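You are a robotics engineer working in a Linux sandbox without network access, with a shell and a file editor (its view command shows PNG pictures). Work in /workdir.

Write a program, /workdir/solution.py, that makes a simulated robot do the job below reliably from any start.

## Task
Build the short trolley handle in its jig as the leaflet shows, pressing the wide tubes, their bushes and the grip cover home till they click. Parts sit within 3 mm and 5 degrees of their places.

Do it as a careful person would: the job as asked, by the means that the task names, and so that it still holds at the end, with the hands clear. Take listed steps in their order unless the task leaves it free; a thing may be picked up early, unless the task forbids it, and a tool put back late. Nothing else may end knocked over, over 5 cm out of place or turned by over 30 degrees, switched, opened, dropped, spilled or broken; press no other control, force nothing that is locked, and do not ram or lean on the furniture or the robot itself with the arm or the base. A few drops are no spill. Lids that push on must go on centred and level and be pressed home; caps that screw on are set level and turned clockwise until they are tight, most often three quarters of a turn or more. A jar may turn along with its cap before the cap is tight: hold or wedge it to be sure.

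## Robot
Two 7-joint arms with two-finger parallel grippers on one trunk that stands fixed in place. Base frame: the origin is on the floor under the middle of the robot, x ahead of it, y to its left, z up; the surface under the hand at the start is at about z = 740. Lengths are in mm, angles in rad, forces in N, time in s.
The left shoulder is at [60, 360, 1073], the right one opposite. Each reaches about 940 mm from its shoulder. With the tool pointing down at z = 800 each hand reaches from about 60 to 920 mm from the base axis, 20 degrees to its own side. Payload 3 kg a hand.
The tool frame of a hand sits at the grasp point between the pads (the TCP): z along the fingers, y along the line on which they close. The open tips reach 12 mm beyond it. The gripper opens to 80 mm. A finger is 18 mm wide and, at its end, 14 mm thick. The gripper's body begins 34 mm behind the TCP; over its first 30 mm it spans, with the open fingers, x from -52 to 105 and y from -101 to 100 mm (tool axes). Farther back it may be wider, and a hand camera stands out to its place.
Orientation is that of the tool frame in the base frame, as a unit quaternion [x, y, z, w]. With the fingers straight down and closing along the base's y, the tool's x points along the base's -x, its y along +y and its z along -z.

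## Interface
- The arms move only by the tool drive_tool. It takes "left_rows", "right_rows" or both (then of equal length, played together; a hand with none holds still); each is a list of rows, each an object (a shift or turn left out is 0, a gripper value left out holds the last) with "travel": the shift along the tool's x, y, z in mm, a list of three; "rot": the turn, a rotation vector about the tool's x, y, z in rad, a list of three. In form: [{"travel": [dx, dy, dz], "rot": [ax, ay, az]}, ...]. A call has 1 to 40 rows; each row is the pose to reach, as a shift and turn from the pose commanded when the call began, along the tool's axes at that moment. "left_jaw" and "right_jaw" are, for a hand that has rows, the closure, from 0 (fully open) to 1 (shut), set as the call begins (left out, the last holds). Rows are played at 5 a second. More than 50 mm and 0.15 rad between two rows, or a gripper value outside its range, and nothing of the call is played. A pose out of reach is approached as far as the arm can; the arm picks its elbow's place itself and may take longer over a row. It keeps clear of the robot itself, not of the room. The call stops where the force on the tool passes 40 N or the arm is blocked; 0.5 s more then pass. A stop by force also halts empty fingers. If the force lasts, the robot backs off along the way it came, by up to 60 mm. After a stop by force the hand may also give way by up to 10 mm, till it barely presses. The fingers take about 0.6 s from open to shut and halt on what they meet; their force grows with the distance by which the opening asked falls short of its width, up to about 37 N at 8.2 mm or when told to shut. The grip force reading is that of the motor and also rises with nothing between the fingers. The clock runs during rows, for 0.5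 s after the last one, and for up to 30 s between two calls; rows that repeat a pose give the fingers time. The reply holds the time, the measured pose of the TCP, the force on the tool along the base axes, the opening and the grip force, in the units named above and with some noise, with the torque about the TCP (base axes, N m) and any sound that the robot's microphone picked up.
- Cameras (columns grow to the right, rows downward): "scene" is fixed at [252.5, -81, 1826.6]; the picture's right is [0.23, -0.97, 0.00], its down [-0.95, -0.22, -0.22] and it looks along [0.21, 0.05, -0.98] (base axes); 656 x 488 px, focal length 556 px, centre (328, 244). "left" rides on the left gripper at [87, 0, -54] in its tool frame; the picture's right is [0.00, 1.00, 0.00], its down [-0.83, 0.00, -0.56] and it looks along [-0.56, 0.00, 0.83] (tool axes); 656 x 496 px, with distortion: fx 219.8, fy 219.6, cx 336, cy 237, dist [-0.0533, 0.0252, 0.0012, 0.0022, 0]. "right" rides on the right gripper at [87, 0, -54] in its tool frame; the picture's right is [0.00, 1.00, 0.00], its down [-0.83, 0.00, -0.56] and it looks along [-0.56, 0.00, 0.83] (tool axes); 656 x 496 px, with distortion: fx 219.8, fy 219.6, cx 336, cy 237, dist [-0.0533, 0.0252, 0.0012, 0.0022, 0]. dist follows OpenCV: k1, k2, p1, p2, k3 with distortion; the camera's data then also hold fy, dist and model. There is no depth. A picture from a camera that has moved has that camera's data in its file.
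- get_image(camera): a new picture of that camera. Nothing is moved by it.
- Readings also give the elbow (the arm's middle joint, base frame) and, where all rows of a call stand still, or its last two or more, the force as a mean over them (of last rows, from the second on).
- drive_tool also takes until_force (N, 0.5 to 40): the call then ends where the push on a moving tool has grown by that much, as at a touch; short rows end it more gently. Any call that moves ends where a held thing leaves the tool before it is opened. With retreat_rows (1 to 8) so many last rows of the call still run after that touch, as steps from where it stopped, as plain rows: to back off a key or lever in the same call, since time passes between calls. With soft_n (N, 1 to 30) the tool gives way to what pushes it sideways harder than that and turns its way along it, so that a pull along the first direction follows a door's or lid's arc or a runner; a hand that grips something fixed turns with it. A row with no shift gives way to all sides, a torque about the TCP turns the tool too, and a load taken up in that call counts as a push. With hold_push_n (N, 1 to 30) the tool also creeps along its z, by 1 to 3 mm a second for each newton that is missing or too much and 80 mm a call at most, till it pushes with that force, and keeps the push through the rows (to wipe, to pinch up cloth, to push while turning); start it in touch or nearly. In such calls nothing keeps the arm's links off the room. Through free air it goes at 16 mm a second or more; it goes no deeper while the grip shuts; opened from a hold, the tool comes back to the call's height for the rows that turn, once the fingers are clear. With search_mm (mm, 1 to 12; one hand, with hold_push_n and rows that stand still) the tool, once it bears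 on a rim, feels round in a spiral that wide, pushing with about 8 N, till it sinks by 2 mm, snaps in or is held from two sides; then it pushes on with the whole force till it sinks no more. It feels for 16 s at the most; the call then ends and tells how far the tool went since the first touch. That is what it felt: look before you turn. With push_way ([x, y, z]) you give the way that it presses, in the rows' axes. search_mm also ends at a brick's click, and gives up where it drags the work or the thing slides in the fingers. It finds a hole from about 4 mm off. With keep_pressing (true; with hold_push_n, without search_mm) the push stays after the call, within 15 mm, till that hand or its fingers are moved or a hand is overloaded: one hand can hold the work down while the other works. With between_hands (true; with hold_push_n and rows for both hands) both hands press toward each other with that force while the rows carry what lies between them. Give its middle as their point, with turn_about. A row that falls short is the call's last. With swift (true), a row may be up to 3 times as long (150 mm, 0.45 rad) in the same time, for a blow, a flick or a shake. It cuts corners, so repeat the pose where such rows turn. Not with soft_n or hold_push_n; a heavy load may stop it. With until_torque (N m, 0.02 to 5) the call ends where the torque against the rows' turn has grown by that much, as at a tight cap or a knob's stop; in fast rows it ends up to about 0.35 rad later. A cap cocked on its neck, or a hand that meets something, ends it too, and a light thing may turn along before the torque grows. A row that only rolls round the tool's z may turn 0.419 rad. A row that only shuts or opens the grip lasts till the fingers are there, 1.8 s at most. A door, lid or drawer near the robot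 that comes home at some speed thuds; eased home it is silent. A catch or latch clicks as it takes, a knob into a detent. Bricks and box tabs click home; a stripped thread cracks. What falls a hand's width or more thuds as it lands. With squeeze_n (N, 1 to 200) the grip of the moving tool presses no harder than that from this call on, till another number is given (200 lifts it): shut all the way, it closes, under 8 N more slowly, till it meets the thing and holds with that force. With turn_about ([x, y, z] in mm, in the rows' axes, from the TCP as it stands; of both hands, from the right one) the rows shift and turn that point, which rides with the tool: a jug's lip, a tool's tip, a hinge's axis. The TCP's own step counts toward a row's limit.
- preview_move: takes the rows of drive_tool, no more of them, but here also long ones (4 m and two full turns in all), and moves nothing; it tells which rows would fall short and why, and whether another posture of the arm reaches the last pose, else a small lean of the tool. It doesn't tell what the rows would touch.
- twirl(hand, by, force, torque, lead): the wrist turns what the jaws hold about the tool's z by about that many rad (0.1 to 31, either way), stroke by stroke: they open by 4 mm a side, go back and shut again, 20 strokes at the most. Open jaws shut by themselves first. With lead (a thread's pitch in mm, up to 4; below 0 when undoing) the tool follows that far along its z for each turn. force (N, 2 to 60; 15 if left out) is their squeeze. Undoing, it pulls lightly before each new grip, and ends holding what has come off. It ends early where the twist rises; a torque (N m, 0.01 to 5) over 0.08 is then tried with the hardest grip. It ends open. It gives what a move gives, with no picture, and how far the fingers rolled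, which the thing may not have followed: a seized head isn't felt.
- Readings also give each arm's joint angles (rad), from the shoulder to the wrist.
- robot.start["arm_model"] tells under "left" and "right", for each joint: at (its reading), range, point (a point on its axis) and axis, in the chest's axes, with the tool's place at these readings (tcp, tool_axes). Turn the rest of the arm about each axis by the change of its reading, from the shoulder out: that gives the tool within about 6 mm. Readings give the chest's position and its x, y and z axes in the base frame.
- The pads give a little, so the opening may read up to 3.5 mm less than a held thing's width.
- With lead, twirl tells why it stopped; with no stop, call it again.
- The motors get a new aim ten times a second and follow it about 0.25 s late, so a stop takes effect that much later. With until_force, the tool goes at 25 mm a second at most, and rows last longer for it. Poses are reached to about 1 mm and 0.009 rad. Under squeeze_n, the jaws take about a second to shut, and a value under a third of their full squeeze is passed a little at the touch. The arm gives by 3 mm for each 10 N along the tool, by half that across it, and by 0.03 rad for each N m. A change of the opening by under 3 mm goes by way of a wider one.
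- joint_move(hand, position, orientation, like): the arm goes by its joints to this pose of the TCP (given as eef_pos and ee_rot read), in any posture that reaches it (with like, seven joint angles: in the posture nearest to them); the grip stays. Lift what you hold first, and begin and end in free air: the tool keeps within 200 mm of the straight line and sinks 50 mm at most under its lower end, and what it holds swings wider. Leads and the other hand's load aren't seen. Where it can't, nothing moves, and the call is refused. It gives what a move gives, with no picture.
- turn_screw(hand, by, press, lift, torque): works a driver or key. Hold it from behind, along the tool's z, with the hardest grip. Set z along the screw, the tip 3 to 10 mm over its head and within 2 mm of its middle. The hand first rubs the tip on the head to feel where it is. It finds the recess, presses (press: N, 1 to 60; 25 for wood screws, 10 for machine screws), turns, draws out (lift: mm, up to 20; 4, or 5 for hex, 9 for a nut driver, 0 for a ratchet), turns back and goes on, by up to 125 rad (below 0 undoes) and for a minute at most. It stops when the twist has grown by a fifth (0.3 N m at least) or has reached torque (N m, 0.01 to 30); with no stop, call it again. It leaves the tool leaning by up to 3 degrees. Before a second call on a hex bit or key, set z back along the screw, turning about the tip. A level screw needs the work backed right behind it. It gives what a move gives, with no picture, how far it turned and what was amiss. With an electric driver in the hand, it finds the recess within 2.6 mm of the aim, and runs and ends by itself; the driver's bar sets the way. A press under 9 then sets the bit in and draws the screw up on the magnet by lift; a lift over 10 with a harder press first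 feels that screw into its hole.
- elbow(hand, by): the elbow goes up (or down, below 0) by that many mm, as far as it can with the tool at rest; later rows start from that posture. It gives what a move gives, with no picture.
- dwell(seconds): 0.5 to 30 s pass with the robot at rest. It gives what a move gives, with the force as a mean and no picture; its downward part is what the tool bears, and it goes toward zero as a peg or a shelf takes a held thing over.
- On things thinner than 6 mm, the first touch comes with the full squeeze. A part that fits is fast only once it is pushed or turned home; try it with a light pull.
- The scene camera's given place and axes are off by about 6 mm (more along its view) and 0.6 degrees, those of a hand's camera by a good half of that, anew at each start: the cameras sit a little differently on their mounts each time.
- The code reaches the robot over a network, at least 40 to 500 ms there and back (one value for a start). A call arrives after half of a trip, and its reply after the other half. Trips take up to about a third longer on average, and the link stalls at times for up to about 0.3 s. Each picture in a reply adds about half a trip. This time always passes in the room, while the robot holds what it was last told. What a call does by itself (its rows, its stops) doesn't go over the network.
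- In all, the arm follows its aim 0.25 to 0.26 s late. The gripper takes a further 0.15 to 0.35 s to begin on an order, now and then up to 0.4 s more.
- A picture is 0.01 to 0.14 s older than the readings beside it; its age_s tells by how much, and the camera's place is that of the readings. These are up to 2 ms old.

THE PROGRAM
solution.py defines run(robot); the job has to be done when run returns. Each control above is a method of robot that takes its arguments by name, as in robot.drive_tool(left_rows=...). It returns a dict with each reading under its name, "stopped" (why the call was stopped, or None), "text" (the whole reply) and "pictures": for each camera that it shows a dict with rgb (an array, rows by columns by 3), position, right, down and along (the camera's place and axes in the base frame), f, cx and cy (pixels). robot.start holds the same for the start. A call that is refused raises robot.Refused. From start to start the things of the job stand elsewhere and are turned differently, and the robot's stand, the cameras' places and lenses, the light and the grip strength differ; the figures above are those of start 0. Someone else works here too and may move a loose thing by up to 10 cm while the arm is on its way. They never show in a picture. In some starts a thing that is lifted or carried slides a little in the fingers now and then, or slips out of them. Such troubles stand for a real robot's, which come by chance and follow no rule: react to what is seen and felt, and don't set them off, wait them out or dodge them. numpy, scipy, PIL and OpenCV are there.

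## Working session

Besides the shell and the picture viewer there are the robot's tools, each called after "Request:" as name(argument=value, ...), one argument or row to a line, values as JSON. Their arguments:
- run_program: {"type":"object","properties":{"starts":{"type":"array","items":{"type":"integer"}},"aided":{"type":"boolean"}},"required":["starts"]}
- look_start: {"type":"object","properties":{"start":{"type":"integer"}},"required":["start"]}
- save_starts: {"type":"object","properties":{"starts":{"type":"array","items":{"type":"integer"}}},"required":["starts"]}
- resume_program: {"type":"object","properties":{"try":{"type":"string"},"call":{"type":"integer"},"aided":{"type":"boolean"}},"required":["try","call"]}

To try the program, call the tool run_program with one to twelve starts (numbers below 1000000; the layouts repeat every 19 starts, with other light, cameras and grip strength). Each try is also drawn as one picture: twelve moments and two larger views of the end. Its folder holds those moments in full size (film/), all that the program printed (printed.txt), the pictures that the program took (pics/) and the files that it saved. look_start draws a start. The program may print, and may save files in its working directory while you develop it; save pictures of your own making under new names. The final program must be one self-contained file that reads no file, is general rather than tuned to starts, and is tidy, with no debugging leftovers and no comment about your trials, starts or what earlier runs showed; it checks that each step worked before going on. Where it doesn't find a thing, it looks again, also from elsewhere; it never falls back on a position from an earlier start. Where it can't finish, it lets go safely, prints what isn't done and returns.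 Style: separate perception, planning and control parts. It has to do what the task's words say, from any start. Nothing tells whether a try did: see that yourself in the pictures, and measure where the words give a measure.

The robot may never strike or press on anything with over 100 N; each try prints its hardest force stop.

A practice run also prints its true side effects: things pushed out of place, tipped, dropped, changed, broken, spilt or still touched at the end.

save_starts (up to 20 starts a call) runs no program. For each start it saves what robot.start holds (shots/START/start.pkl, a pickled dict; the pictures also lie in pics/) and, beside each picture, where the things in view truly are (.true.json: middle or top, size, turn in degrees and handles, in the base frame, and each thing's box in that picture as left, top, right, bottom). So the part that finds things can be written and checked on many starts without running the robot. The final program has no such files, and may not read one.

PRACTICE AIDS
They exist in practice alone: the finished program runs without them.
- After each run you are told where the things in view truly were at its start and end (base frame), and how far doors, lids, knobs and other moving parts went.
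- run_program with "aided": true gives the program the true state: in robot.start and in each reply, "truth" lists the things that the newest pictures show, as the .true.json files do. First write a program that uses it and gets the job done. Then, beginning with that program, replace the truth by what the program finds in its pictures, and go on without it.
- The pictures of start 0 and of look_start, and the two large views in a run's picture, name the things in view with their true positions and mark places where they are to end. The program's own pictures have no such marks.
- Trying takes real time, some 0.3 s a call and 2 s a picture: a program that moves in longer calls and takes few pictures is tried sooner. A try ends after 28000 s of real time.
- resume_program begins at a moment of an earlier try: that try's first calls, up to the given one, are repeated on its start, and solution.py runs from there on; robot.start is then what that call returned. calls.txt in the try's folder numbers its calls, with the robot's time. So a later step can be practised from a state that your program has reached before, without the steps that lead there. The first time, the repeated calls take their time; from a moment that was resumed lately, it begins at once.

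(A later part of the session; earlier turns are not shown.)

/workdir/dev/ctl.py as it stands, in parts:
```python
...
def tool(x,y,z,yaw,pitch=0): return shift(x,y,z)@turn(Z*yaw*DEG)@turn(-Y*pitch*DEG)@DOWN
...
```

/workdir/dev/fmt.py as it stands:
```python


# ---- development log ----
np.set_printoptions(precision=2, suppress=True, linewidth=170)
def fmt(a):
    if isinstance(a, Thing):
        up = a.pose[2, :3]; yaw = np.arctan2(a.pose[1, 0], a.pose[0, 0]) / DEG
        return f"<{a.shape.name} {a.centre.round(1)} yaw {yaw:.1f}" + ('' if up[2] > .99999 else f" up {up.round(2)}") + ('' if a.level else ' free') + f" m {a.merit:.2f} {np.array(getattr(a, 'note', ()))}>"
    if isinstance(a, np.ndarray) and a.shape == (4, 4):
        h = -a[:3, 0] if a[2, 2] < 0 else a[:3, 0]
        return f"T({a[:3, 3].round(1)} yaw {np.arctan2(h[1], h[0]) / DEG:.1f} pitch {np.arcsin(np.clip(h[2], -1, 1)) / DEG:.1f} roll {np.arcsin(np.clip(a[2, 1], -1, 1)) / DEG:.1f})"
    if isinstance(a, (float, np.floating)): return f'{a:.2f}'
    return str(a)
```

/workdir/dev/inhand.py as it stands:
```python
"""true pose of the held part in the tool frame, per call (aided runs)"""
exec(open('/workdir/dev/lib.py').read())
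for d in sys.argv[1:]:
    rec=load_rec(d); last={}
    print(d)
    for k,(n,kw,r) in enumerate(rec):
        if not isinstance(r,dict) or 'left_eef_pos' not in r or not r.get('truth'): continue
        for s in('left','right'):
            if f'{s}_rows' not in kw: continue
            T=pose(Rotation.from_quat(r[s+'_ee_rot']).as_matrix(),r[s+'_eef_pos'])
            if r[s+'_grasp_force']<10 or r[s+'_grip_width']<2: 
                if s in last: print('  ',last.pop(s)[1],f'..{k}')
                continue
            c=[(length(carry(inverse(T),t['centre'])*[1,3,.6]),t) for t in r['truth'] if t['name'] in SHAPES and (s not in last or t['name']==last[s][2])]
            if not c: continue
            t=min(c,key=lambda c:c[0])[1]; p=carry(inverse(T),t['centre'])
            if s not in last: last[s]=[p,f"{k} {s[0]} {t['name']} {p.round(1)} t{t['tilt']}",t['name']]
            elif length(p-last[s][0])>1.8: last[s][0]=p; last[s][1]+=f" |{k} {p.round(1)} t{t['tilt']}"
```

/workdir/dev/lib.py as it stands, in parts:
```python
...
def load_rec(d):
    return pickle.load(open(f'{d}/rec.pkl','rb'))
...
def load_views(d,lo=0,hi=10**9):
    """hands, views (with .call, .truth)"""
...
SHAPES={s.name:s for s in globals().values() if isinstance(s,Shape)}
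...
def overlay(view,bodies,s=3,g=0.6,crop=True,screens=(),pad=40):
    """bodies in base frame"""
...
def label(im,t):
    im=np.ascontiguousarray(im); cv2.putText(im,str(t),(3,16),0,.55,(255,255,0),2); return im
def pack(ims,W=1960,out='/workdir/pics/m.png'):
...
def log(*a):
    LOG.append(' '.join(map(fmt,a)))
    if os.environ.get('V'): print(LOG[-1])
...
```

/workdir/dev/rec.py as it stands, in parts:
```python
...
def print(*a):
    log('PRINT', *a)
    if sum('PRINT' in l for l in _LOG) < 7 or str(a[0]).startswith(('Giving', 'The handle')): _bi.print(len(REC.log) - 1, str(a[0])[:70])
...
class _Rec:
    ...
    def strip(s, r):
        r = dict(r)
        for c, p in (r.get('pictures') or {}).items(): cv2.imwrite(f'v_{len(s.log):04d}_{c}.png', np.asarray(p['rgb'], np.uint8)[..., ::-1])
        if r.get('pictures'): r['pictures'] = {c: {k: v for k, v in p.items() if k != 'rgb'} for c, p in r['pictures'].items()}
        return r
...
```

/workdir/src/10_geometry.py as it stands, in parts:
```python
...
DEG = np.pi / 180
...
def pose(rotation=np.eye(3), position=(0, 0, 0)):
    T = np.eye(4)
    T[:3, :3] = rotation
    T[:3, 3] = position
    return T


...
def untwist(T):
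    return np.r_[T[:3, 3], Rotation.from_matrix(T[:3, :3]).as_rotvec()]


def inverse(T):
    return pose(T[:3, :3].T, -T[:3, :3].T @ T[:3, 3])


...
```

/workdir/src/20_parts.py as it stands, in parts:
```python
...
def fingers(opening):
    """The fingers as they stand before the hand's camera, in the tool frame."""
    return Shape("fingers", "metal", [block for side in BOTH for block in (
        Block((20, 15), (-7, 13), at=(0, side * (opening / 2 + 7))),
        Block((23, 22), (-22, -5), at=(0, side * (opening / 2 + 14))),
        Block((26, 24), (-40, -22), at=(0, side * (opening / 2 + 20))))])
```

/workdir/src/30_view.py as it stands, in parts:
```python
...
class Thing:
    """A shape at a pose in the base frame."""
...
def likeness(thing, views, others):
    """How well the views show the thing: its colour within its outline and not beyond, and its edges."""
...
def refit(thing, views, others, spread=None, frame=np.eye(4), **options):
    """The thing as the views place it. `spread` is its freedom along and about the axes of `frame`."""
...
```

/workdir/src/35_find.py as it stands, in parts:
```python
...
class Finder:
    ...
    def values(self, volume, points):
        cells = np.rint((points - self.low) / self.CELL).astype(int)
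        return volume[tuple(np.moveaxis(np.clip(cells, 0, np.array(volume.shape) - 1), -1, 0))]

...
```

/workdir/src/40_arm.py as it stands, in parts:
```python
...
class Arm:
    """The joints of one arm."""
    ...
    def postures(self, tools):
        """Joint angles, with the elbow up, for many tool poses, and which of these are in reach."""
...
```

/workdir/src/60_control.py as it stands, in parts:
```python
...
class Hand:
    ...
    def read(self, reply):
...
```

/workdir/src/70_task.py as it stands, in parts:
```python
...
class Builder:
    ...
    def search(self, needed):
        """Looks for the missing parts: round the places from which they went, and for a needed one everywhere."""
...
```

```bash
cd /workdir && awk '$1>=66 && $1<=118' runs/018_start0/log.txt | grep -v '\. look' | cut -c1-210 | awk '!(/   \. / && $1>84)' | head -50; echo; awk '$1>=186 && $1<=200' runs/018_start6/log.txt | grep -v '\. look' | cut -c1-330
```

```text
  66    . 170s l 2 T([418.1 266.6 791.9] yaw -96.4 pitch -5.9 roll -0.1) e [-1.  -0.2  0.3] F [ 0.9 -0.3 -0.1] w 56.00   
  67    . 173s l 8 T([418.6 266.7 757.5] yaw -96.4 pitch -5.9 roll -0.1) e [-0.5 -0.1 -0.9] F [ 0.6  0.6 -0.6] w 56.00 {'until_force': 5}  
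  68    . 175s l 1 T([418.7 266.8 757.6] yaw -96.4 pitch -5.9 roll -0.1) e [-0.2  0.  -0.4] F [ 0.  -0.2  0.1] w 39.20 {'left_jaw': 1.0}  
  69 GRIP foot bracket left [[-0.99467, -0.0, -0.10311, 0.53745], [0.0, 1.0, -0.0, -0.0], [0.10311, 0.0, -0.99467, 17.5], [0.0, 0.0, 0.0, 1.0]]
  70    . 178s l 6 T([418.1 266.7 782.2] yaw -96.4 pitch -5.9 roll -0.1) e [-0.7 -0.1  0.3] F [ 0.3 -0.1 -0.9] w 39.20 {'until_force': 15}  
  71    . 182s l 16 T([534.6  -0.3 872.9] yaw -90.1 pitch -5.8 roll -0.1) e [-0.4  0.3 -2.6] F [ 0.5  0.2 -2. ] w 39.20   
  72 grasp [-0.    0.    0.14] 0.48 [0.9  0.21 0.27]
  73    . 188s l 17 T([533.9  -0.5 779.8] yaw -90.1 pitch -5.8 roll -0.1) e [-1.1  0.1  1.3] F [ 0.1 -0.3 -0.4] w 39.20 {'until_force': 4}  
  74    . 189s l 2 T([535.7  -0.3 776.6] yaw -90.0 pitch -5.8 roll -0.1) e [0.7 0.3 1.1] F [ 0.6  1.1 -0.9] w 39.20   
  75    . 190s l 5 T([535.7  -0.5 770.8] yaw -89.9 pitch -5.8 roll -0.1) e [ 0.5 -0.   5.1] F [-0.2 -0.6 -0.7] w 39.20 {'until_force': 3, 'soft_n': 2} stopped in row 4 (left hand): TOUCHch 
  76    . 192s l 3 T([535.6  -0.5 769.3] yaw -90.0 pitch -5.8 roll -0.1) e [-0.1  0.   2.8] F [-1.   1.3  0.9] w 39.20 {'until_force': 6, 'soft_n': 2} stopped in row 3 (left hand): the force on the tool passed 
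  76 PRINT foot bracket: stopped in row 3 (left hand): the force on the tool passed its limit at 40 N (the readings are from after the stop); the commanded pose is now the measured one
  76 options None 2.80
  76 PLAN left <foot bracket [535.6   0.  768.6] yaw -90.0 free m 0.00 []> cost 2.84 w 39.20 55.20 T([535.6  -0.5 769.3] yaw -90.0 pitch -5.8 roll -0.1) -> aside T([726.5 391.7 757.6] yaw -30.0 pitch -6.0 roll 
  77    . 198s l 23 T([726.2 390.9 874.8] yaw -30.2 pitch -6.1 roll 0.1) e [-0.3 -0.8 -0.8] F [ 0.   0.4 -1. ] w 39.20   
  78 grasp [-0.01  0.    0.13] 0.54 [0.94 0.14 0.28]
  79    . 205s l 26 T([726.7 391.5 757.6] yaw -30.2 pitch -5.8 roll 0.1) e [ 0.2 -0.2  3. ] F [-0.2  0.2 -0.3] w 39.20 {'until_force': 3} stopped in row 26 (left hand): TOUCHc 
  80    . 207s l 1 T([726.7 391.6 757.6] yaw -30.2 pitch -6.0 roll 0.1) e [0.  0.1 0. ] F [ 0.  -0.1  0.1] w 48.40 {'left_jaw': 0.39}  
  81    . 210s l 10 T([740.4 278.2 913.5] yaw -0.2 pitch -0.3 roll 0.1) e [-0.8 -2.1 -0.6] F [0.4 0.1 0.2] w 48.40   
  83    . 213s l 7 T([680.2 422.3 929.4] yaw -30.4 pitch 18.0 roll 0.3) e [ 0.9  2.6 -1.6] F [-0.1 -1.2 -0.1] w 48.40   
  88     ? <foot bracket [725.5 392.  756.8] yaw -30.6 m 0.76 [0.92 0.01 0.61]> of <foot bracket [725.5 392.  756.8] yaw -30.6 m 0.76 [0.92 0.01 0.61]> <foot bracket [731.8 389.9 756.8] yaw -30.3 up [-0.  0. -1
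  88 found <foot bracket [725.5 392.  756.8] yaw -30.6 m 0.76 [0.92 0.01 0.61]>
  88     ? <wide tube [586.6 220.4 749.9] yaw 177.8 up [ 0. -1.  0.] m 0.47 [0.82 0.22 0.35]> of <wide tube [586.4 220.4 749.9] yaw 177.6 up [ 0. -1.  0.] m 0.48 [0.83 0.21 0.35]> <wide tube [587.2 243.  749.9]
  88     ? <wide tube [874.9 577.8 875.1] yaw -84.6 up [-0.01  0.93  0.36] free m 0.32 [0.7  0.34 0.28]> of <wide tube [875.6 578.5 873. ] yaw -83.9 up [0.05 0.95 0.31] free m 0.28 [0.6  0.29 0.25]> <wide tube 
  88 found <wide tube [586.6 220.4 749.9] yaw 177.8 up [ 0. -1.  0.] m 0.47 [0.82 0.22 0.35]>
  88     ? <wide tube [590.9 263.6 753.8] yaw -92.5 up [1. 0. 0.] m 0.55 [0.88 0.06 0.28]> of <wide tube [591.  264.9 753.8] yaw -92.5 up [1. 0. 0.] m 0.55 [0.88 0.04 0.25]> <wide tube [588.1 266.9 749.9] yaw 1
  88     ? <wide tube [868.8 512.7 880.4] yaw 13.9 up [ 0.75 -0.19 -0.64] free m 0.26 [0.8  0.48 0.19]> of <wide tube [868.4 512.7 881. ] yaw 14.6 up [ 0.75 -0.18 -0.64] free m 0.25 [0.8  0.48 0.19]> <wide tube
  88 found <wide tube [590.9 263.6 753.8] yaw -92.5 up [1. 0. 0.] m 0.55 [0.88 0.06 0.28]>
  88 rescue <wide tube [586.6 220.4 749.9] yaw 177.8 up [ 0. -1.  0.] m 0.47 [0.82 0.22 0.35]> 30.00 30.00
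  88 options 1.80
  88 PLAN left <foot bracket [725.5 392.  756.8] yaw -30.6 m 0.76 [0.92 0.01 0.61]> cost 1.79 w 39.70 55.70 T([725.5 392.  758.4] yaw -30.6 pitch -0.0 roll 0.0) -> seat T([535.   -0.  768.4] yaw -90.0 pitch -0.
  90 update <foot bracket [725.4 392.5 756.8] yaw -30.9 m 0.77 [0.84 0.04 0.72]> moved [-0.13  0.49  0.  ] last 0.77 [0.84 0.04 0.72]
  94 update <foot bracket [725.9 392.4 756.8] yaw -30.2 m 0.74 [0.92 0.02 0.57]> moved [ 0.56 -0.18  0.  ] last 0.81 [0.96 0.   0.67]
  99 GRIP foot bracket left [[-1.0, 0.0, -0.00245, -0.22664], [-0.0, 1.0, -0.0, -0.0], [0.00245, 0.0, -1.0, 18.7], [0.0, 0.0, 0.0, 1.0]]
 102 grasp [-0.13 -0.    0.15] 0.47 [0.88 0.21 0.26]
 107 probe [0. 0.] height 3.30 at [ 0.61 -1.05  3.3 ] clicks 0
 111 probe [0.  1.6] height -0.20 at [ 0.33  0.28 -0.2 ] clicks 0
 112 pressed -0.30 clicks 0
 117 frame T([535.7   0.1 740. ] yaw -90.1 pitch 0.0 roll 0.0)
 117 confirm [0.77 0.65 0.58 0.55]
 117 rescue <wide tube [586.6 220.4 749.9] yaw 177.8 up [ 0. -1.  0.] m 0.47 [0.82 0.22 0.35]> 30.00 30.00
 117 options None
 117 options None
 117 PRINT wide tube: the part is not to be found, or not to be got at
 117 rescue <wide tube [586.6 220.4 749.9] yaw 177.8 up [ 0. -1.  0.] m 0.47 [0.82 0.22 0.35]> 30.00 30.00
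 117 options None
 117 options None
 117 PRINT wide tube: the part is not to be found, or not to be got at
 117 rescue <wide tube [586.6 220.4 749.9] yaw 177.8 up [ 0. -1.  0.] m 0.47 [0.82 0.22 0.35]> 30.00 30.00
 117 options None

 186 update <guide bush [ 608.8 -291.8  750.9] yaw -53.6 m 0.81 [0.85 0.01 0.77]> moved [-0.37 -0.27  0.  ] last 0.81 [0.85 0.01 0.77]
 187    . 371s r 1 T([ 553.4 -226.6  866.9] yaw 59.9 pitch -0.3 roll 0.3) e [-0.2 -0.8 -0.2] F [-0.1  0.3  0.1] w 37.30 {'right_jaw': 0.53}  
 188    . 374s r 11 T([ 613.  -295.4  793.5] yaw 126.4 pitch 6.0 roll 0.3) e [ 0.8  1.  -0.2] F [-0.1  0.2  0.7] w 37.30   
 189    . 375s r 2 T([ 612.6 -295.9  785.8] yaw 126.3 pitch 6.0 roll 0.3) e [0.4 0.5 0. ] F [-0.1  0.6  0.1] w 37.30 {'until_force': 6}  
 190 update <guide bush [ 609.  -291.9  750.9] yaw -53.9 m 0.78 [0.83 0.01 0.75]> moved [ 0.21 -0.14  0.  ] last 0.75 [0.77 0.   0.74]
 191    . 377s r 2 T([ 612.5 -296.1  779.7] yaw 125.8 pitch 6.0 roll 0.3) e [ 0.1  0.4 -0.1] F [-0.4  0.5 -0.1] w 37.30   
 192    . 378s r 5 T([ 611.5 -296.9  764.6] yaw 125.8 pitch 6.0 roll 0.3) e [-0.9 -0.4 -0. ] F [ 0.2 -0.7  0.1] w 37.30 {'until_force': 5}  
 193    . 380s r 2 T([ 611.6 -296.9  764.7] yaw 125.8 pitch 6.0 roll 0.3) e [-0.8 -0.4  0.1] F [-0.3  0.2  0.1] w 37.30   
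 194    . 380s r 2 T([ 612.7 -296.3  764.6] yaw 125.8 pitch 6.0 roll 0.3) e [ 0.3  0.2 -0. ] F [-1.3  0.4  0. ] w 37.30   
 195    . 382s r 1 T([ 612.6 -296.5  764.7] yaw 126.2 pitch 6.0 roll -0.0) e [ 0.1 -0.   0.1] F [-0.3 -0.  -0.2] w 21.20 {'right_jaw': 1.0}  
 196 GRIP guide bush right [[0.99443, 0.0, -0.10536, 5.72082], [0.0, -1.0, -0.0, -0.0], [-0.10536, 0.0, -0.99443, 24.6], [0.0, 0.0, 0.0, 1.0]]
 197    . 384s r 6 T([ 612.6 -296.4  788.5] yaw 126.2 pitch 6.0 roll -0.0) e [ 0.1  0.1 -0.1] F [0.3 0.2 0.3] w 21.20 {'until_force': 15}  
 198    . 389s r 26 T([628.8  61.7 901.9] yaw 100.6 pitch 5.7 roll -0.2) e [  -7.1 -152.8   13.3] F [ 1.  -0.2  0.3] w 21.20   {'right hand out of reach,': 'row 18 (row 18: joint 1 at its end (1 is at the shoulder); short by 11.0 mm and 0.017 rad)'}
 198 PRINT guide bush: a pose was out of reach
 198 options 0.90
 198 PLAN right <guide bush [627.8  67.2 888.2] yaw -79.4 up [0.01 0.   1.  ] free m 0.00 []> cost 0.87 w 21.20 37.20 T([628.8  61.7 901.9] yaw 100.6 pitch 5.7 roll -0.2) -> seat T([635.9 214.5 862.6] yaw 89.9 pitch 6.0 roll 0.0)
 199    . 390s r 11 T([628.9  61.5 903. ] yaw 100.6 pitch 5.8 roll -0.2) e [  -7.  -153.    14.4] F [-0.5  0.  -0.1] w 21.20   {'right hand out of reach,': 'row 3 (row 3: joint 1 at its end (1 is at the shoulder); short by 25.0 mm and 0.035 rad)'}
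 199 PRINT guide bush: a pose was out of reach
 199 options 0.90
 199 PLAN right <guide bush [627.9  67.1 889.3] yaw -79.4 up [0. 0. 1.] free m 0.00 []> cost 0.87 w 21.20 37.20 T([628.9  61.5 903. ] yaw 100.6 pitch 5.8 roll -0.2) -> seat T([635.9 214.5 862.6] yaw 89.9 pitch 6.0 roll 0.0)
 200    . 391s r 9 T([628.9  61.5 903. ] yaw 100.6 pitch 5.8 roll -0.2) e [  -7.  -153.    14.4] F [0.1 0.2 0. ] w 21.20   {'right hand out of reach,': 'row 1 (row 1: joint 1 at its end (1 is at the shoulder); short by 26.0 mm and 0.035 rad)'}
 200 PRINT guide bush: a pose was out of reach
 200 options 0.90
 200 PLAN right <guide bush [627.9  67.1 889.3] yaw -79.4 up [0. 0. 1.] free m 0.00 []> cost 0.87 w 21.20 37.20 T([628.9  61.5 903. ] yaw 100.6 pitch 5.8 roll -0.2) -> seat T([635.9 214.5 862.6] yaw 89.9 pitch 6.0 roll 0.0)
```

View /workdir/runs/018_start2/film.png

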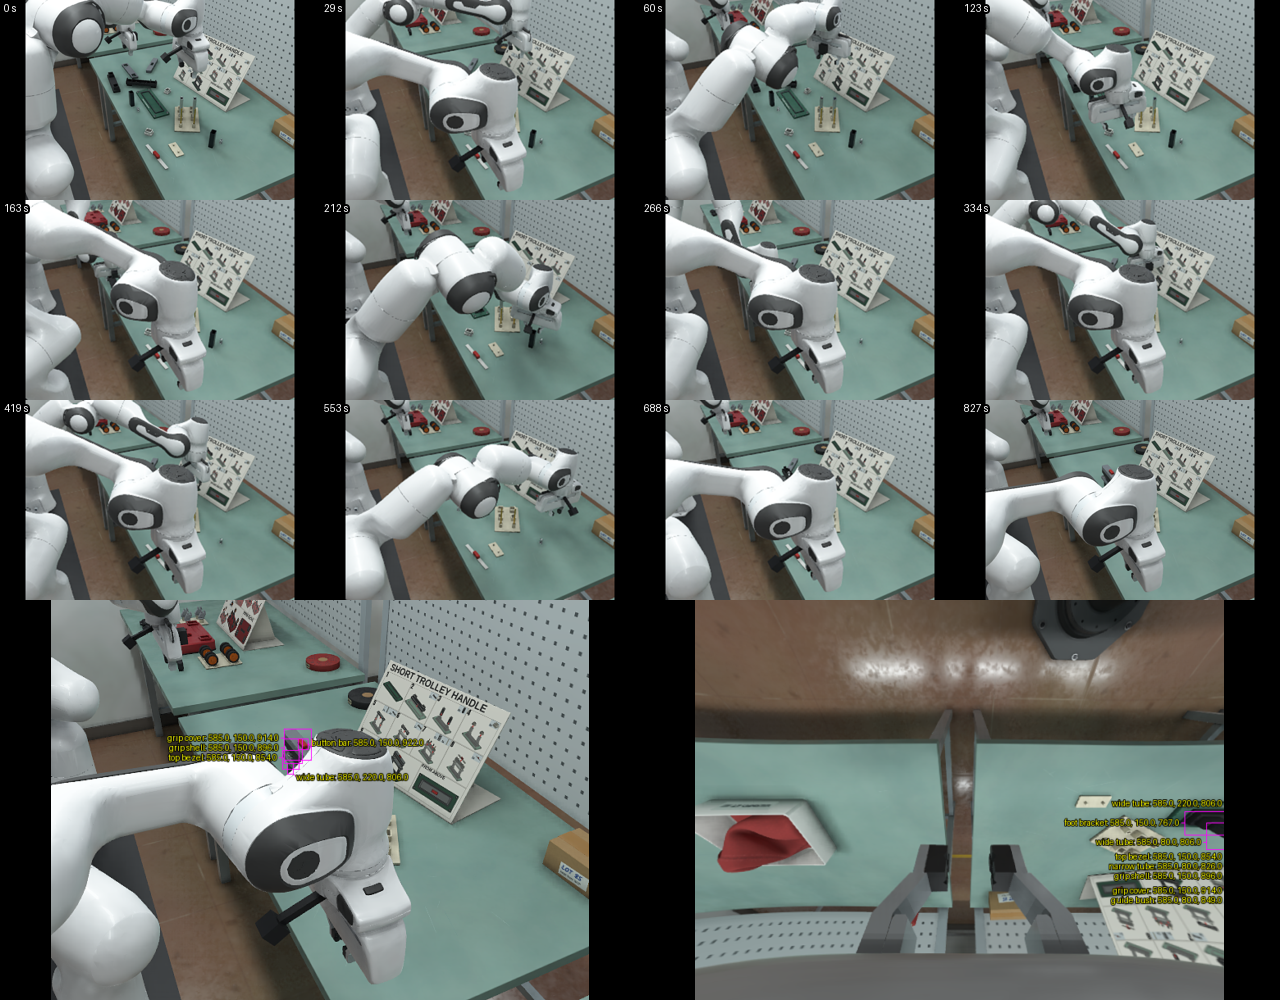

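```bash
cd /workdir && awk '$1<=66' runs/018_start0/log.txt | grep -v '   \. ' | grep -E 'wide|shell|lose|cal' | cut -c1-330; python - <<'EOF'
exec(open('/workdir/dev/lib.py').read())
rec=load_rec('runs/018_start6'); A=Arm(rec[0][2],'right'); print(A.limits)
last=0
for k,(n,kw,r) in enumerate(rec[:200]):
    if 'right_rows' in kw and len(kw['right_rows'])>6:
        q=np.array(r['right_joint angles']); T=pose(Rotation.from_quat(r['right_ee_rot']).as_matrix(),r['right_eef_pos'])
        print(k,q,A.postures([T])[0][0],fmt(T))
EOF
```

```text
  41 cal <jig [534.5   0.1 747.2] yaw -89.9 m 0.41 []> [-2.19 -1.58  4.42 -0.12  0.37 -0.22] [ 2.13  1.15  0.73  0.22  0.14 -0.29]
  41     ? <grip shell [576.2 225.5 761.9] yaw 88.2 m 0.61 [0.95 0.26 0.54]> of <grip shell [575.9 225.4 761.9] yaw 88.1 m 0.64 [0.94 0.22 0.55]> <grip shell [575.  225.1 761.9] yaw -92.0 up [-0.  0. -1.] m 0.57 [0.9  0.2  0.43]>
  41 found <grip shell [576.2 225.5 761.9] yaw 88.2 m 0.61 [0.95 0.26 0.54]>
  41     ? <wide tube [1117.   615.4  780. ] yaw 82.9 m 0.47 [0.84 0.35 0.45]> of <wide tube [1120.8  619.8  780. ] yaw 179.4 m 0.39 [0.78 0.41 0.41]> <wide tube [ 628.7 -130.3  780. ] yaw -83.3 m 0.37 [0.56 0.1  0.28]>
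  58 cal <jig [535.   -0.  747.2] yaw -90.0 m 0.41 []> [-0.5   1.23  4.42  0.25  0.16 -0.11] [ 0.65 -0.24 -0.19  0.07  0.22 -0.28]
[[-2.86 -1.73 -2.86  0.1  -2.86 -0.58 -3.65]
 [ 2.86  1.73  2.86  3.04  2.86  3.12  2.08]]
1 [-0.17 -0.66 -0.31  2.75 -0.22  1.04 -0.31] [-0.56 -0.63  0.07  2.75  0.05  1.03 -0.53] T([ 358.6 -519.1 1040.2] yaw -0.0 pitch -0.0 roll 0.1)
23 [ 0.33  0.37  0.25  1.66 -0.1   1.12  0.6 ] [ 0.47  0.36  0.08  1.66 -0.03  1.12  0.56] T([ 625.1  -22.3 1038.4] yaw -0.0 pitch -0.0 roll 0.0)
25 [ 0.69  0.74  0.48  1.1  -0.44  1.61 -0.44] [ 0.94  0.69  0.07  1.12 -0.18  1.56 -0.55] T([ 472.2  204.6 1033.3] yaw 90.1 pitch -15.1 roll 0.2)
27 [-0.01  0.32  0.67  1.81 -0.22  1.09 -1.88] [ 0.53  0.26  0.07  1.82 -0.02  1.07 -2.01] T([ 576.9  -10.2 1038.7] yaw 150.1 pitch -0.0 roll 0.0)
29 [ 0.12  0.53  0.78  1.55 -0.52  0.98 -2.64] [ 0.68  0.41  0.07  1.58 -0.1   0.9  -2.87] T([ 599.4  123.2 1073.2] yaw -150.0 pitch -15.2 roll -0.2)
33 [ 0.29  0.68  0.45  1.22 -0.27  1.25 -1.31] [ 0.54  0.64  0.07  1.23 -0.02  1.24 -1.43] T([ 672.4   59.7 1039.8] yaw 117.1 pitch 1.5 roll -2.0)
34 [ 0.34  0.67  0.37  1.21 -0.24  1.29 -0.87] [ 0.54  0.65  0.07  1.21 -0.05  1.28 -0.96] T([ 672.1   48.8 1039.1] yaw 90.2 pitch -0.0 roll -0.2)
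36 [-0.04  0.59  0.09  1.31 -0.05  1.25 -0.47] [-0.03  0.59  0.07  1.31 -0.04  1.25 -0.48] T([ 781.7 -340.4 1037.6] yaw 30.0 pitch 0.1 roll 0.2)
38 [ 0.33  0.41  0.29  1.59 -0.23  1.41 -0.37] [ 0.5   0.39  0.09  1.59 -0.15  1.4  -0.42] T([ 593.7  -44.9 1034.8] yaw 59.7 pitch -15.0 roll -0.0)
40 [-0.08  0.53  0.42  1.35 -0.22  1.3  -2.27] [ 0.18  0.5   0.07  1.36 -0.04  1.29 -2.36] T([ 744.2 -197.4 1075.8] yaw 150.0 pitch -0.2 roll 0.2)
42 [ 0.34  0.94  0.56  1.35 -0.53  1.02 -2.67] [ 0.69  0.84  0.06  1.37 -0.06  0.94 -2.89] T([604.3 135.2 853.8] yaw -150.0 pitch 0.1 roll 0.2)
44 [ 0.24  0.9   0.54  1.43 -0.14  1.03 -1.91] [ 0.56  0.82  0.11  1.42  0.24  1.04 -2.11] T([594.3  95.5 847.3] yaw 149.9 pitch 17.9 roll -0.1)
46 [ 0.75  0.9   0.18  1.34 -0.45  1.05 -0.98] [ 0.87  0.88  0.02  1.35 -0.3   1.02 -1.05] T([546.7 168.9 827.1] yaw 120.1 pitch -15.0 roll -0.0)
48 [ 0.67  0.93 -0.06  1.24  0.06  0.97  0.59] [ 0.58  0.93  0.06  1.24 -0.06  0.97  0.65] T([672.8  78.7 839.3] yaw -0.0 pitch -0.0 roll 0.1)
50 [ 0.03 -0.7  -0.5   2.73 -0.36  1.07 -0.19] [-0.55 -0.62  0.07  2.75  0.05  1.02 -0.53] T([ 361.6 -519.  1038. ] yaw -0.0 pitch -0.0 roll 0.2)
132 [ 0.53  0.85 -0.13  1.23  0.11  1.06 -1.18] [ 0.4   0.85  0.07  1.23 -0.05  1.06 -1.1 ] T([741.1 -33.3 897.7] yaw 90.0 pitch 0.2 roll 0.1)
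135 [ 0.66  1.12 -0.47  1.01  0.35  0.9   0.52] [ 0.38  1.06  0.02  1.02 -0.19  0.88  0.73] T([819.8 -64.3 852.9] yaw -13.3 pitch 12.9 roll 0.0)
139 [ 0.64  1.19 -0.44  0.99  0.35  0.85  0.5 ] [ 0.39  1.14  0.01  0.99 -0.19  0.83  0.71] T([819.7 -63.9 811.5] yaw -11.9 pitch 13.1 roll -0.0)
143 [ 0.76  0.98 -0.01  0.95  0.2   1.06 -0.9 ] [ 0.7   0.99  0.1   0.96  0.09  1.05 -0.86] T([634.8 218.2 928.5] yaw 89.9 pitch 13.0 roll 0.2)
145 [ 0.78  1.07 -0.04  0.98  0.24  0.96 -0.93] [ 0.7   1.07  0.11  0.98  0.09  0.95 -0.87] T([634.  218.  861.8] yaw 89.9 pitch 13.0 roll 0.2)
147 [ 0.78  1.09 -0.04  0.96  0.24  0.95 -0.93] [ 0.7   1.09  0.11  0.96  0.09  0.94 -0.87] T([634.8 218.  853.6] yaw 89.8 pitch 13.0 roll 0.3)
148 [ 0.78  1.11 -0.03  0.95  0.24  0.93 -0.94] [ 0.7   1.12  0.11  0.96  0.09  0.92 -0.88] T([634.9 218.3 838.5] yaw 89.9 pitch 13.0 roll 0.2)
149 [ 0.78  1.11 -0.03  0.95  0.24  0.93 -0.93] [ 0.7   1.12  0.11  0.95  0.09  0.92 -0.88] T([635.6 218.  837.4] yaw 89.9 pitch 13.0 roll 0.2)
153 [ 1.02  0.9  -0.46  1.21  0.4   1.13  1.06] [ 0.67  0.84  0.07  1.22 -0.06  1.09  1.27] T([628.5 137.  906.3] yaw -30.0 pitch -0.0 roll -0.4)
155 [ 0.46 -0.96 -0.86  2.69 -0.7   1.29  0.11] [-0.55 -0.63  0.07  2.74  0.04  1.03 -0.52] T([ 359.4 -519.  1041.4] yaw -0.0 pitch -0.5 roll -0.1)
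185 [ 2.27 -0.55 -2.04  2.31 -0.77  0.73 -0.25] [ 0.19  0.24  0.07  2.35 -0.03  0.56 -0.76] T([ 553.4 -226.1  866.9] yaw 60.0 pitch -0.4 roll 0.4)
188 [ 2.21 -0.97 -2.1   2.06 -1.03  0.87 -1.49] [ 0.01  0.52  0.09  2.13  0.08  0.55 -2.19] T([ 613.  -295.4  793.5] yaw 126.4 pitch 6.0 roll 0.3)
198 [ 2.86 -1.5  -1.57  1.49 -1.45  1.49 -0.55] [ 0.55  0.65  0.08  1.58  0.05  0.87 -1.17] T([628.8  61.7 901.9] yaw 100.6 pitch 5.7 roll -0.2)
199 [ 2.85 -1.48 -1.59  1.49 -1.43  1.47 -0.56] [ 0.55  0.65  0.08  1.58  0.05  0.87 -1.17] T([628.9  61.5 903. ] yaw 100.6 pitch 5.8 roll -0.2)
```

```bash
cd /workdir && cat > dev/sum.py <<'EOF'
"""one line per attempt"""
import sys,re
for d in sys.argv[1:]:
    print('==',d); cur=''
    for l in open(f'{d}/log.txt'):
        k,_,t=l.strip().partition(' ')
        if t.startswith('PLAN'):
            if cur: print(cur)
            m=re.match(r'PLAN (\w)\w+ <(\w+ \w+).*? cost (\S+).*?pitch (\S+).*-> (\w+).*?pitch (\S+)',t); cur=f"{k} {m[1]} {m[2]} c{m[3]} p{float(m[4]):.0f}/{float(m[6]):.0f}"+('' if m[5]=='seat' else ' '+m[5].upper())
        elif t.startswith('probe'): cur+=' h%.1f'%float(re.search(r'height (\S+)',t)[1])
        elif t.startswith('pressed'): cur+=' P%.1f/%s'%(float(t.split()[1]),t.split()[3])
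        elif t.startswith('confirm'): cur+=' C'+re.sub(r'0\.(\d)',r'.\1',re.sub(' +',' ',t[8:]))[:60]
        elif t.startswith('PRINT'): cur+=f' !{k} '+t[6:].split(': ',1)[-1][:44]
        elif t.startswith('lose'): cur+=' lose:'+t[6:].split(' [')[0]
        elif t.startswith('found') and cur: cur+=' found:'+t[7:].split(' [')[0]+re.search(r' m \S+',t)[0]
        elif 'SLID' in t: cur+=' '+re.sub(' +',' ',t[t.index('SLID'):])
    print(cur)
EOF
python dev/sum.py runs/018_start[256] | cut -c1-200; python dev/inhand.py runs/018_start[0256] | cut -c1-150 | tr '\n' ';' | tr -s ' '
```

```text
== runs/018_start2
58 l foot bracket c3.78 p-13/-13 h-0.3 P-0.3/0 C[.81 .64 .57 .51]
81 r wide tube c0.22 p-0/-0 h1.2 P0.2/1 C[.76 .66 .62 .59]
105 l wide tube c0.33 p-0/-0 h0.3 P0.1/1 C[.76 .66 .63 .62]
128 l guide bush c0.25 p-0/-0 h0.4 P0.2/1 C[.76 .58 .53 .48]
150 l guide bush c0.38 p-0/-0 h0.7 P-0.1/1 C[.7 .53 .45 .36]
173 l narrow tube c0.90 p0/-1 h0.5 P0.5/0 C[.48 .36 .3 .34]
197 l narrow tube c0.94 p-0/1 h0.2 P0.2/0 C[.64 .47 .41 .41]
222 l top bezel c0.35 p-0/-0 h-0.1 P-0.1/0 C[.8 .64 .53 .48]
246 l grip shell c1.39 p-0/-0 h0.4 P0.2/0 C[.77 .59 .54 .48]
268 r return spring c2.07 p-0/-0 h-0.7 P-0.7/0 C[.35 .31 .28 .29 .25]
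290 l return spring c2.49 p-0/-0 h-0.5 P-0.5/0 C[.45 .39 .37 .37 .29]
312 r push rod c1.98 p-24/-24 h-0.8 P-0.8/0 C[.4 .36 .3 .24 .19 .16 .14 .12 .12 .12 .11 .12 .12 .12 .13 .
336 l push rod c2.20 p24/24 h-0.8 P-0.8/0 C[.32 .3 .28 .2 .14 .09 .11 .09 .12 .11 .12 .11 .09 .09 .07 .
362 r button bar c0.58 p-0/-0 h-0.0 P-0.0/0 C[.73 .63 .55 .39]
387 l grip cover c0.33 p-0/-0 h1.3 P0.3/1 C[.82 .57 .46 .38] !412 The handle is built.
== runs/018_start5
57 l button bar c2.56 p-0/-0 ASIDE found:button bar m 0.78
81 l foot bracket c2.10 p-0/-0 h0.0 P-0.0/0 C[.78 .6 .54 .52]
106 r wide tube c0.56 p-6/-6 !119 the part slipped out of the fingers found:wide tube m 0.78
127 r wide tube c0.58 p-0/-0 h0.9 P-0.2/1 C[.77 .64 .61 .6 ]
151 r wide tube c31.27 p-0/0 ASIDE found:wide tube m 0.86
174 r wide tube c5.45 p-45/45 ASIDE found:wide tube m 0.76
199 r wide tube c0.37 p-0/-0 h1.5 P0.0/1 C[.74 .62 .57 .54]
221 r guide bush c0.34 p-0/-0 h0.8 P0.5/1 C[.78 .58 .53 .5 ]
243 r guide bush c0.49 p-0/-0 h6.2 h0.8 P-0.2/1 C[.73 .55 .49 .42]
271 r narrow tube c0.88 p-0/0 h-0.9 P-1.1/0 C[.61 .45 .38 .37]
295 r narrow tube c0.94 p-0/0 h0.3 P0.3/0 C[.59 .46 .43 .41]
319 l top bezel c3.83 p-0/-0 h0.4 P0.4/0 C[.77 .63 .52 .48]
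342 l grip shell c0.29 p-0/-0 h-0.2 P-0.2/0 C[.8 .62 .55 .48]
364 r return spring c2.08 p-0/-0 h-0.7 P-0.7/0 C[.45 .38 .37 .39 .3 ]
387 r return spring c2.13 p-0/-0 h-0.5 P-0.5/0 C[.52 .47 .47 .43 .33]
411 r push rod c1.92 p-24/-24 h-0.7 P-0.7/0 C[.36 .3 .28 .18 .12 .1 .08 .08 .12 .13 .13 .13 .13 .12 .13 .
435 r push rod c2.16 p24/24 h-0.6 P-0.6/0 C[ .33 .31 .24 .21 .19 .16 .14 .1 .08 .04 .02 .02 0. -.01 -.0
458 l button bar c0.28 p-0/-0 h0.0 P0.0/0 C[.64 .51 .46 .37]
480 l grip cover c0.32 p-0/-0 h1.9 P1.8/1 C[.82 .56 .45 .35] !504 The handle is built.
== runs/018_start6
58 l foot bracket c1.81 p-0/-0 !72 the part slipped out of the fingers found:foot bracket m 0.82
80 l foot bracket c4.43 p-0/-0 h4.1 h0.1 P0.1/0 C[.75 .55 .48 .45]
107 l wide tube c0.44 p6/6 h0.0 P0.1/1 C[.76 .67 .6 .59]
130 r wide tube c1.33 p13/13 h1.0 P-0.1/1 C[.79 .68 .61 .61]
154 l guide bush c0.19 p-0/-0 h6.4 h1.5 P1.5/1 C[.77 .59 .54 .48]
183 r guide bush c2.19 p6/6 !198 a pose was out of reach
198 r guide bush c0.87 p6/6 !199 a pose was out of reach
199 r guide bush c0.87 p6/6 !200 a pose was out of reach
200 r guide bush c0.87 p6/6 !201 a pose was out of reach
201 r guide bush c0.87 p6/6 !202 a pose was out of reach
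202 r guide bush c0.87 p6/6 !203 a pose was out of reach
203 r guide bush c0.87 p6/6 !204 a pose was out of reach
204 r guide bush c0.87 p6/6 !205 a pose was out of reach
205 r guide bush c0.87 p6/6 !206 a pose was out of reach
206 r guide bush c0.87 p6/6 !207 a pose was out of reach
207 r guide bush c0.87 p6/6 !208 a pose was out of reach
208 r guide bush c0.87 p6/6 !209 a pose was out of reach
209 r guide bush c0.87 p6/6 !210 a pose was out of reach
210 r guide bush c0.87 p6/6 !211 a pose was out of reach
211 r guide bush c0.87 p6/6 !212 a pose was out of reach
212 r guide bush c0.87 p6/6 !213 a pose was out of reach !213 the guide bush could not be fitted !214 guide bush, narrow tube, narrow tube, top be
runs/018_start0; 68 l foot bracket [1.2 0.2 0.7] t0 ..80; 98 l foot bracket [-0.4 -0.3 1.6] t0 ..113;runs/018_start2; 67 l foot bracket [18.3 -0.1 6.8] t0 ..77; 91 r wide tube [-0. 0.4 11. ] t0 ..101; 115 l wide tube [-0.5 0.5 12.1] t0 ..124; 137 l guide bush [-2.2 0.1 12. ] t0 ..146; 159 l guide bush [ 0. 0.1 12.6] t0 ..169; 184 l narrow tube [-1.1 -1. 51.8] t0 ..193; 209 l narrow tube [ 0.3 0.1 50.7] t0 ..218; 232 l top bezel [0.1 0.2 7.9] t0 ..242; 255 l grip shell [-18.4 -0. 3.3] t0 ..264; 278 r return spring [-0.5 -0.1 15.4] t1 ..286; 300 l return spring [-0.4 0.5 15.4] t1 ..308; 324 r push rod [-16.9 0. 41.5] t0 ..332; 350 l push rod [15.1 0.4 36.4] t0 ..358; 375 r button bar [ 0.3 -0.3 4. ] t0 ..383; 397 l grip cover [1. 0.1 4.9] t0 ..407;runs/018_start5; 67 l button bar [ 7.7 -0.1 13.3] t1 ..73; 92 l foot bracket [-0. -0.2 1.7] t0 ..102; 116 r wide tube [-3.2 0. 26.7] t0 |118 [-6.6 0.7 51. ] t0 ..119; 137 r wide tube [ 1.3 -0.1 11.3] t0 ..147; 160 r wide tube [ 4.1 -0.5 -0.4] t90 ..166; 184 r wide tube [11. 0. 15.3] t90 ..191; 208 r wide tube [ 0.7 -0.2 11.6]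 t180 ..217; 230 r guide bush [ 0.1 -0.1 12.8] t0 ..239; 252 r guide bush [-0.1 0.2 12.6] t0 ..267; 282 r narrow tube [ 0.1 -0.7 50.8] t0 ..291; 306 r narrow tube [ 0.1 0. 51.4] t0 ..315; 329 l top bezel [-53.5 -0.1 7.3] t0 ..338; 351 l grip shell [-0.4 0. 2.7] t0 ..360; 374 r return spring [ 0.4 0.2 15.2] t0 ..383; 399 r return spring [ 0.3 0.1 14.8] t1 ..407; 423 r push rod [-16.8 -0.2 40.3] t0 ..431; 446 r push rod [15.6 0.5 37.7] t0 ..454; 468 l button bar [0.8 0.4 3.9] t0 ..476; 490 l grip cover [ 0.4 -0.1 3.6] t0 |493 [ 0.3 -0.2 5.8] t0 ..499;runs/018_start6; 69 l foot bracket [-0.5 0.3 1.1] t0 ..72; 89 l foot bracket [-62.2 0.5 11.6] t0 ..103; 116 l wide tube [ 1.5 -0.4 14.8] t0 ..126; 140 r wide tube [ 4.7 -0.7 31.2] t0 ..150; 164 l guide bush [ 1.5 0.2 11.8] t0 ..179;
```

```bash
cd /workdir && cat >> dev/lib.py <<'EOF'
def set_mounts(d,H):
    m=eval([l for l in open(f'{d}/log.txt') if ' MOUNTS ' in l][-1].split('MOUNTS')[1])
    for h,T in zip(H.values(),m): h.mount=np.array(T)
def view_at(d,*calls):
    out=[]
    for k in calls:
        H,v=load_views(d,k,k); set_mounts(d,H); out+=v
    return out
load_rec=lru_cache(2)(load_rec)
EOF
cat > dev/t11.py <<'EOF'
exec(open('/workdir/dev/lib.py').read())
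ims=[]
for d in sys.argv[1:]:
    g=None
    for l in open(f'{d}/log.txt'):
        k,_,t=l.strip().partition(' ')
        if t.startswith('GRIP'): m=re.match(r'GRIP (\w+ \w+) (\w+) (.*)',t); g=(int(k),SHAPES[m[1]],np.array(eval(m[3])))
        if t.startswith('grasp') and g:
            out=[]
            for v in view_at(d,g[0],int(k)):
                held=Thing(g[1],v.tool@inverse(g[2]),False); y=v.tool[:3,1]; fr=pose(np.transpose([np.cross(y,-Z),y,-Z]))
                for spread in ([0,0,3,0,0,0],[0,.5,3,0,.05,0]):
                    f=refit(held,[v],[],spread,fr,reaches=(5,3,2,1.5)); x=untwist(inverse(pose(fr[:3,:3],held.centre))@f.pose@inverse(held.pose)@pose(fr[:3,:3],held.centre))
                    out.append('z%5.1f'%x[2]+(' y%4.1f r%5.1f'%(x[1],x[4]/DEG) if spread[1] else '')+' m%.2f'%f.merit)
                out.append('m0 %.2f|'%likeness(held,[v],[]))
            ims.append(label(overlay(v,[(held.shape,held.pose)],s=2,screens=[(fingers(round(v.opening)),v.tool)],pad=16),k))
            print(k,g[1].name[-6:].rjust(6),*out); g=None
pack(ims)
EOF
python dev/t11.py runs/018_start5 runs/018_start2
```

```text
71 on bar z  0.1 m0.53 z -1.6 y 0.5 r  1.1 m0.57 m0 0.52| z -0.0 m0.64 z -0.1 y 0.3 r -0.0 m0.70 m0 0.65|
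96 racket z  0.0 m0.54 z -0.2 y-0.1 r  0.1 m0.58 m0 0.56| z  0.3 m0.54 z -1.1 y-0.6 r  0.5 m0.54 m0 0.59|
141 e tube z -0.5 m0.67 z  0.9 y 0.2 r -1.9 m0.71 m0 0.65| z -0.4 m0.61 z -0.7 y 0.4 r  0.3 m0.69 m0 0.63|
164 e tube z  0.1 m0.62 z -1.1 y 0.2 r -1.3 m0.68 m0 0.60| z  0.1 m0.71 z -0.5 y 0.2 r  0.2 m0.79 m0 0.70|
189 e tube z  0.8 m0.71 z  1.1 y 0.1 r  0.4 m0.71 m0 0.68| z -0.1 m0.71 z -0.1 y 0.2 r -1.5 m0.79 m0 0.71|
212 e tube z  0.4 m0.63 z  2.6 y 0.2 r -3.0 m0.63 m0 0.63| z  0.3 m0.62 z  1.6 y 0.1 r -1.7 m0.64 m0 0.62|
234 e bush z  0.2 m0.65 z  0.1 y 0.3 r  1.7 m0.68 m0 0.64| z  0.3 m0.57 z -0.0 y 0.2 r  1.7 m0.63 m0 0.58|
256 e bush z -0.4 m0.70 z -0.4 y 0.2 r -1.5 m0.72 m0 0.65| z -0.1 m0.47 z -0.2 y 0.2 r -0.9 m0.48 m0 0.46|
286 w tube z -1.1 m0.55 z -0.7 y 0.0 r  0.8 m0.54 m0 0.41| z -1.2 m0.45 z -1.2 y 0.1 r  0.1 m0.46 m0 0.42|
310 w tube z  0.3 m0.52 z  0.5 y 0.1 r  0.5 m0.53 m0 0.49| z  0.3 m0.40 z  0.1 y 0.2 r -0.6 m0.42 m0 0.38|
333  bezel z -0.1 m0.60 z -1.2 y-0.2 r -1.0 m0.64 m0 0.60| z -0.2 m0.60 z -1.2 y-0.3 r -1.0 m0.65 m0 0.60|
355  shell z  0.1 m0.54 z -0.0 y 0.1 r  0.1 m0.59 m0 0.56| z  0.2 m0.61 z  0.0 y 0.2 r  0.1 m0.64 m0 0.61|
379 spring z  0.8 m0.55 z  0.9 y 0.0 r  0.5 m0.55 m0 0.50| z -0.0 m0.34 z -0.0 y-0.0 r -0.2 m0.34 m0 0.34|
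403 spring z -0.4 m0.46 z -0.4 y 0.0 r  0.2 m0.47 m0 0.44| z -0.0 m0.30 z -0.1 y-0.1 r  0.3 m0.32 m0 0.30|
427 sh rod z  0.1 m0.61 z -1.3 y-0.1 r -0.7 m0.65 m0 0.64| z  0.0 m0.75 z -0.0 y 0.0 r -0.2 m0.76 m0 0.75|
450 sh rod z -0.4 m0.58 z -0.4 y 0.1 r  0.3 m0.60 m0 0.57| z -0.1 m0.69 z -0.1 y 0.2 r -1.4 m0.75 m0 0.72|
472 on bar z  0.2 m0.67 z  0.2 y-0.1 r  0.1 m0.67 m0 0.66| z  0.2 m0.66 z  0.1 y-0.0 r  0.6 m0.66 m0 0.65|
494  cover z -0.3 m0.63 z -0.2 y 0.2 r -0.5 m0.63 m0 0.62| z  2.2 m0.63 z  2.2 y-0.1 r -0.1 m0.63 m0 0.46|
71 racket z -1.1 m0.71 z -1.1 y-0.1 r -0.1 m0.73 m0 0.64| z -1.0 m0.78 z -1.3 y-0.0 r -0.2 m0.79 m0 0.66|
95 e tube z  1.5 m0.74 z  1.8 y 0.0 r -0.3 m0.74 m0 0.64| z  1.6 m0.67 z  0.7 y 0.1 r  1.3 m0.69 m0 0.61|
119 e tube z  0.7 m0.69 z  0.5 y-0.5 r  0.2 m0.87 m0 0.67| z  0.7 m0.51 z  0.2 y-0.4 r  0.8 m0.65 m0 0.49|
141 e bush z  0.3 m0.68 z  0.1 y-0.4 r  1.5 m0.75 m0 0.67| z  0.1 m0.61 z  0.2 y-0.5 r  0.4 m0.70 m0 0.61|
163 e bush z -0.5 m0.75 z -0.5 y-0.4 r -1.3 m0.77 m0 0.68| z -0.2 m0.45 z -0.3 y-0.5 r  1.0 m0.49 m0 0.42|
188 w tube z -0.3 m0.46 z -0.8 y-0.5 r -1.8 m0.48 m0 0.28| z  0.2 m0.09 z  0.4 y-0.7 r  1.4 m0.17 m0 0.05|
213 w tube z  0.3 m0.47 z  0.4 y-0.4 r  0.2 m0.53 m0 0.38| z  0.1 m-0.09 z  0.4 y-0.4 r  0.4 m0.01 m0 -0.10|
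236  bezel z  0.0 m0.58 z  0.4 y-0.1 r  0.5 m0.59 m0 0.58| z  0.2 m0.52 z -0.6 y-0.2 r -1.0 m0.54 m0 0.51|
259  shell z -0.7 m0.56 z  0.0 y-0.5 r  0.0 m0.71 m0 0.52| z  0.0 m0.55 z -0.0 y-0.5 r -0.1 m0.69 m0 0.54|
282 spring z  0.2 m0.35 z -1.1 y-0.1 r -0.1 m0.33 m0 0.35| z -1.5 m0.33 z -1.5 y-0.1 r -0.1 m0.33 m0 0.27|
304 spring z -0.5 m0.35 z -0.5 y 0.0 r -0.1 m0.35 m0 0.27| z  0.1 m0.27 z  0.1 y-0.0 r -0.1 m0.28 m0 0.28|
328 sh rod z  1.1 m0.65 z  0.1 y 0.1 r -1.0 m0.68 m0 0.64| z -0.1 m0.77 z  0.3 y 0.2 r -0.6 m0.76 m0 0.76|
354 sh rod z -0.3 m0.54 z -0.3 y-0.1 r -0.9 m0.56 m0 0.51| z -0.3 m0.64 z -0.3 y-0.3 r -0.7 m0.68 m0 0.63|
379 on bar z -0.2 m0.69 z -0.2 y 0.0 r -0.4 m0.71 m0 0.69| z -0.3 m0.66 z -0.2 y 0.0 r -0.1 m0.67 m0 0.66|
402  cover z -0.2 m0.60 z -0.0 y-0.4 r -0.5 m0.70 m0 0.60| z -0.1 m0.51 z  0.6 y-0.4 r -0.3 m0.63 m0 0.50|
```

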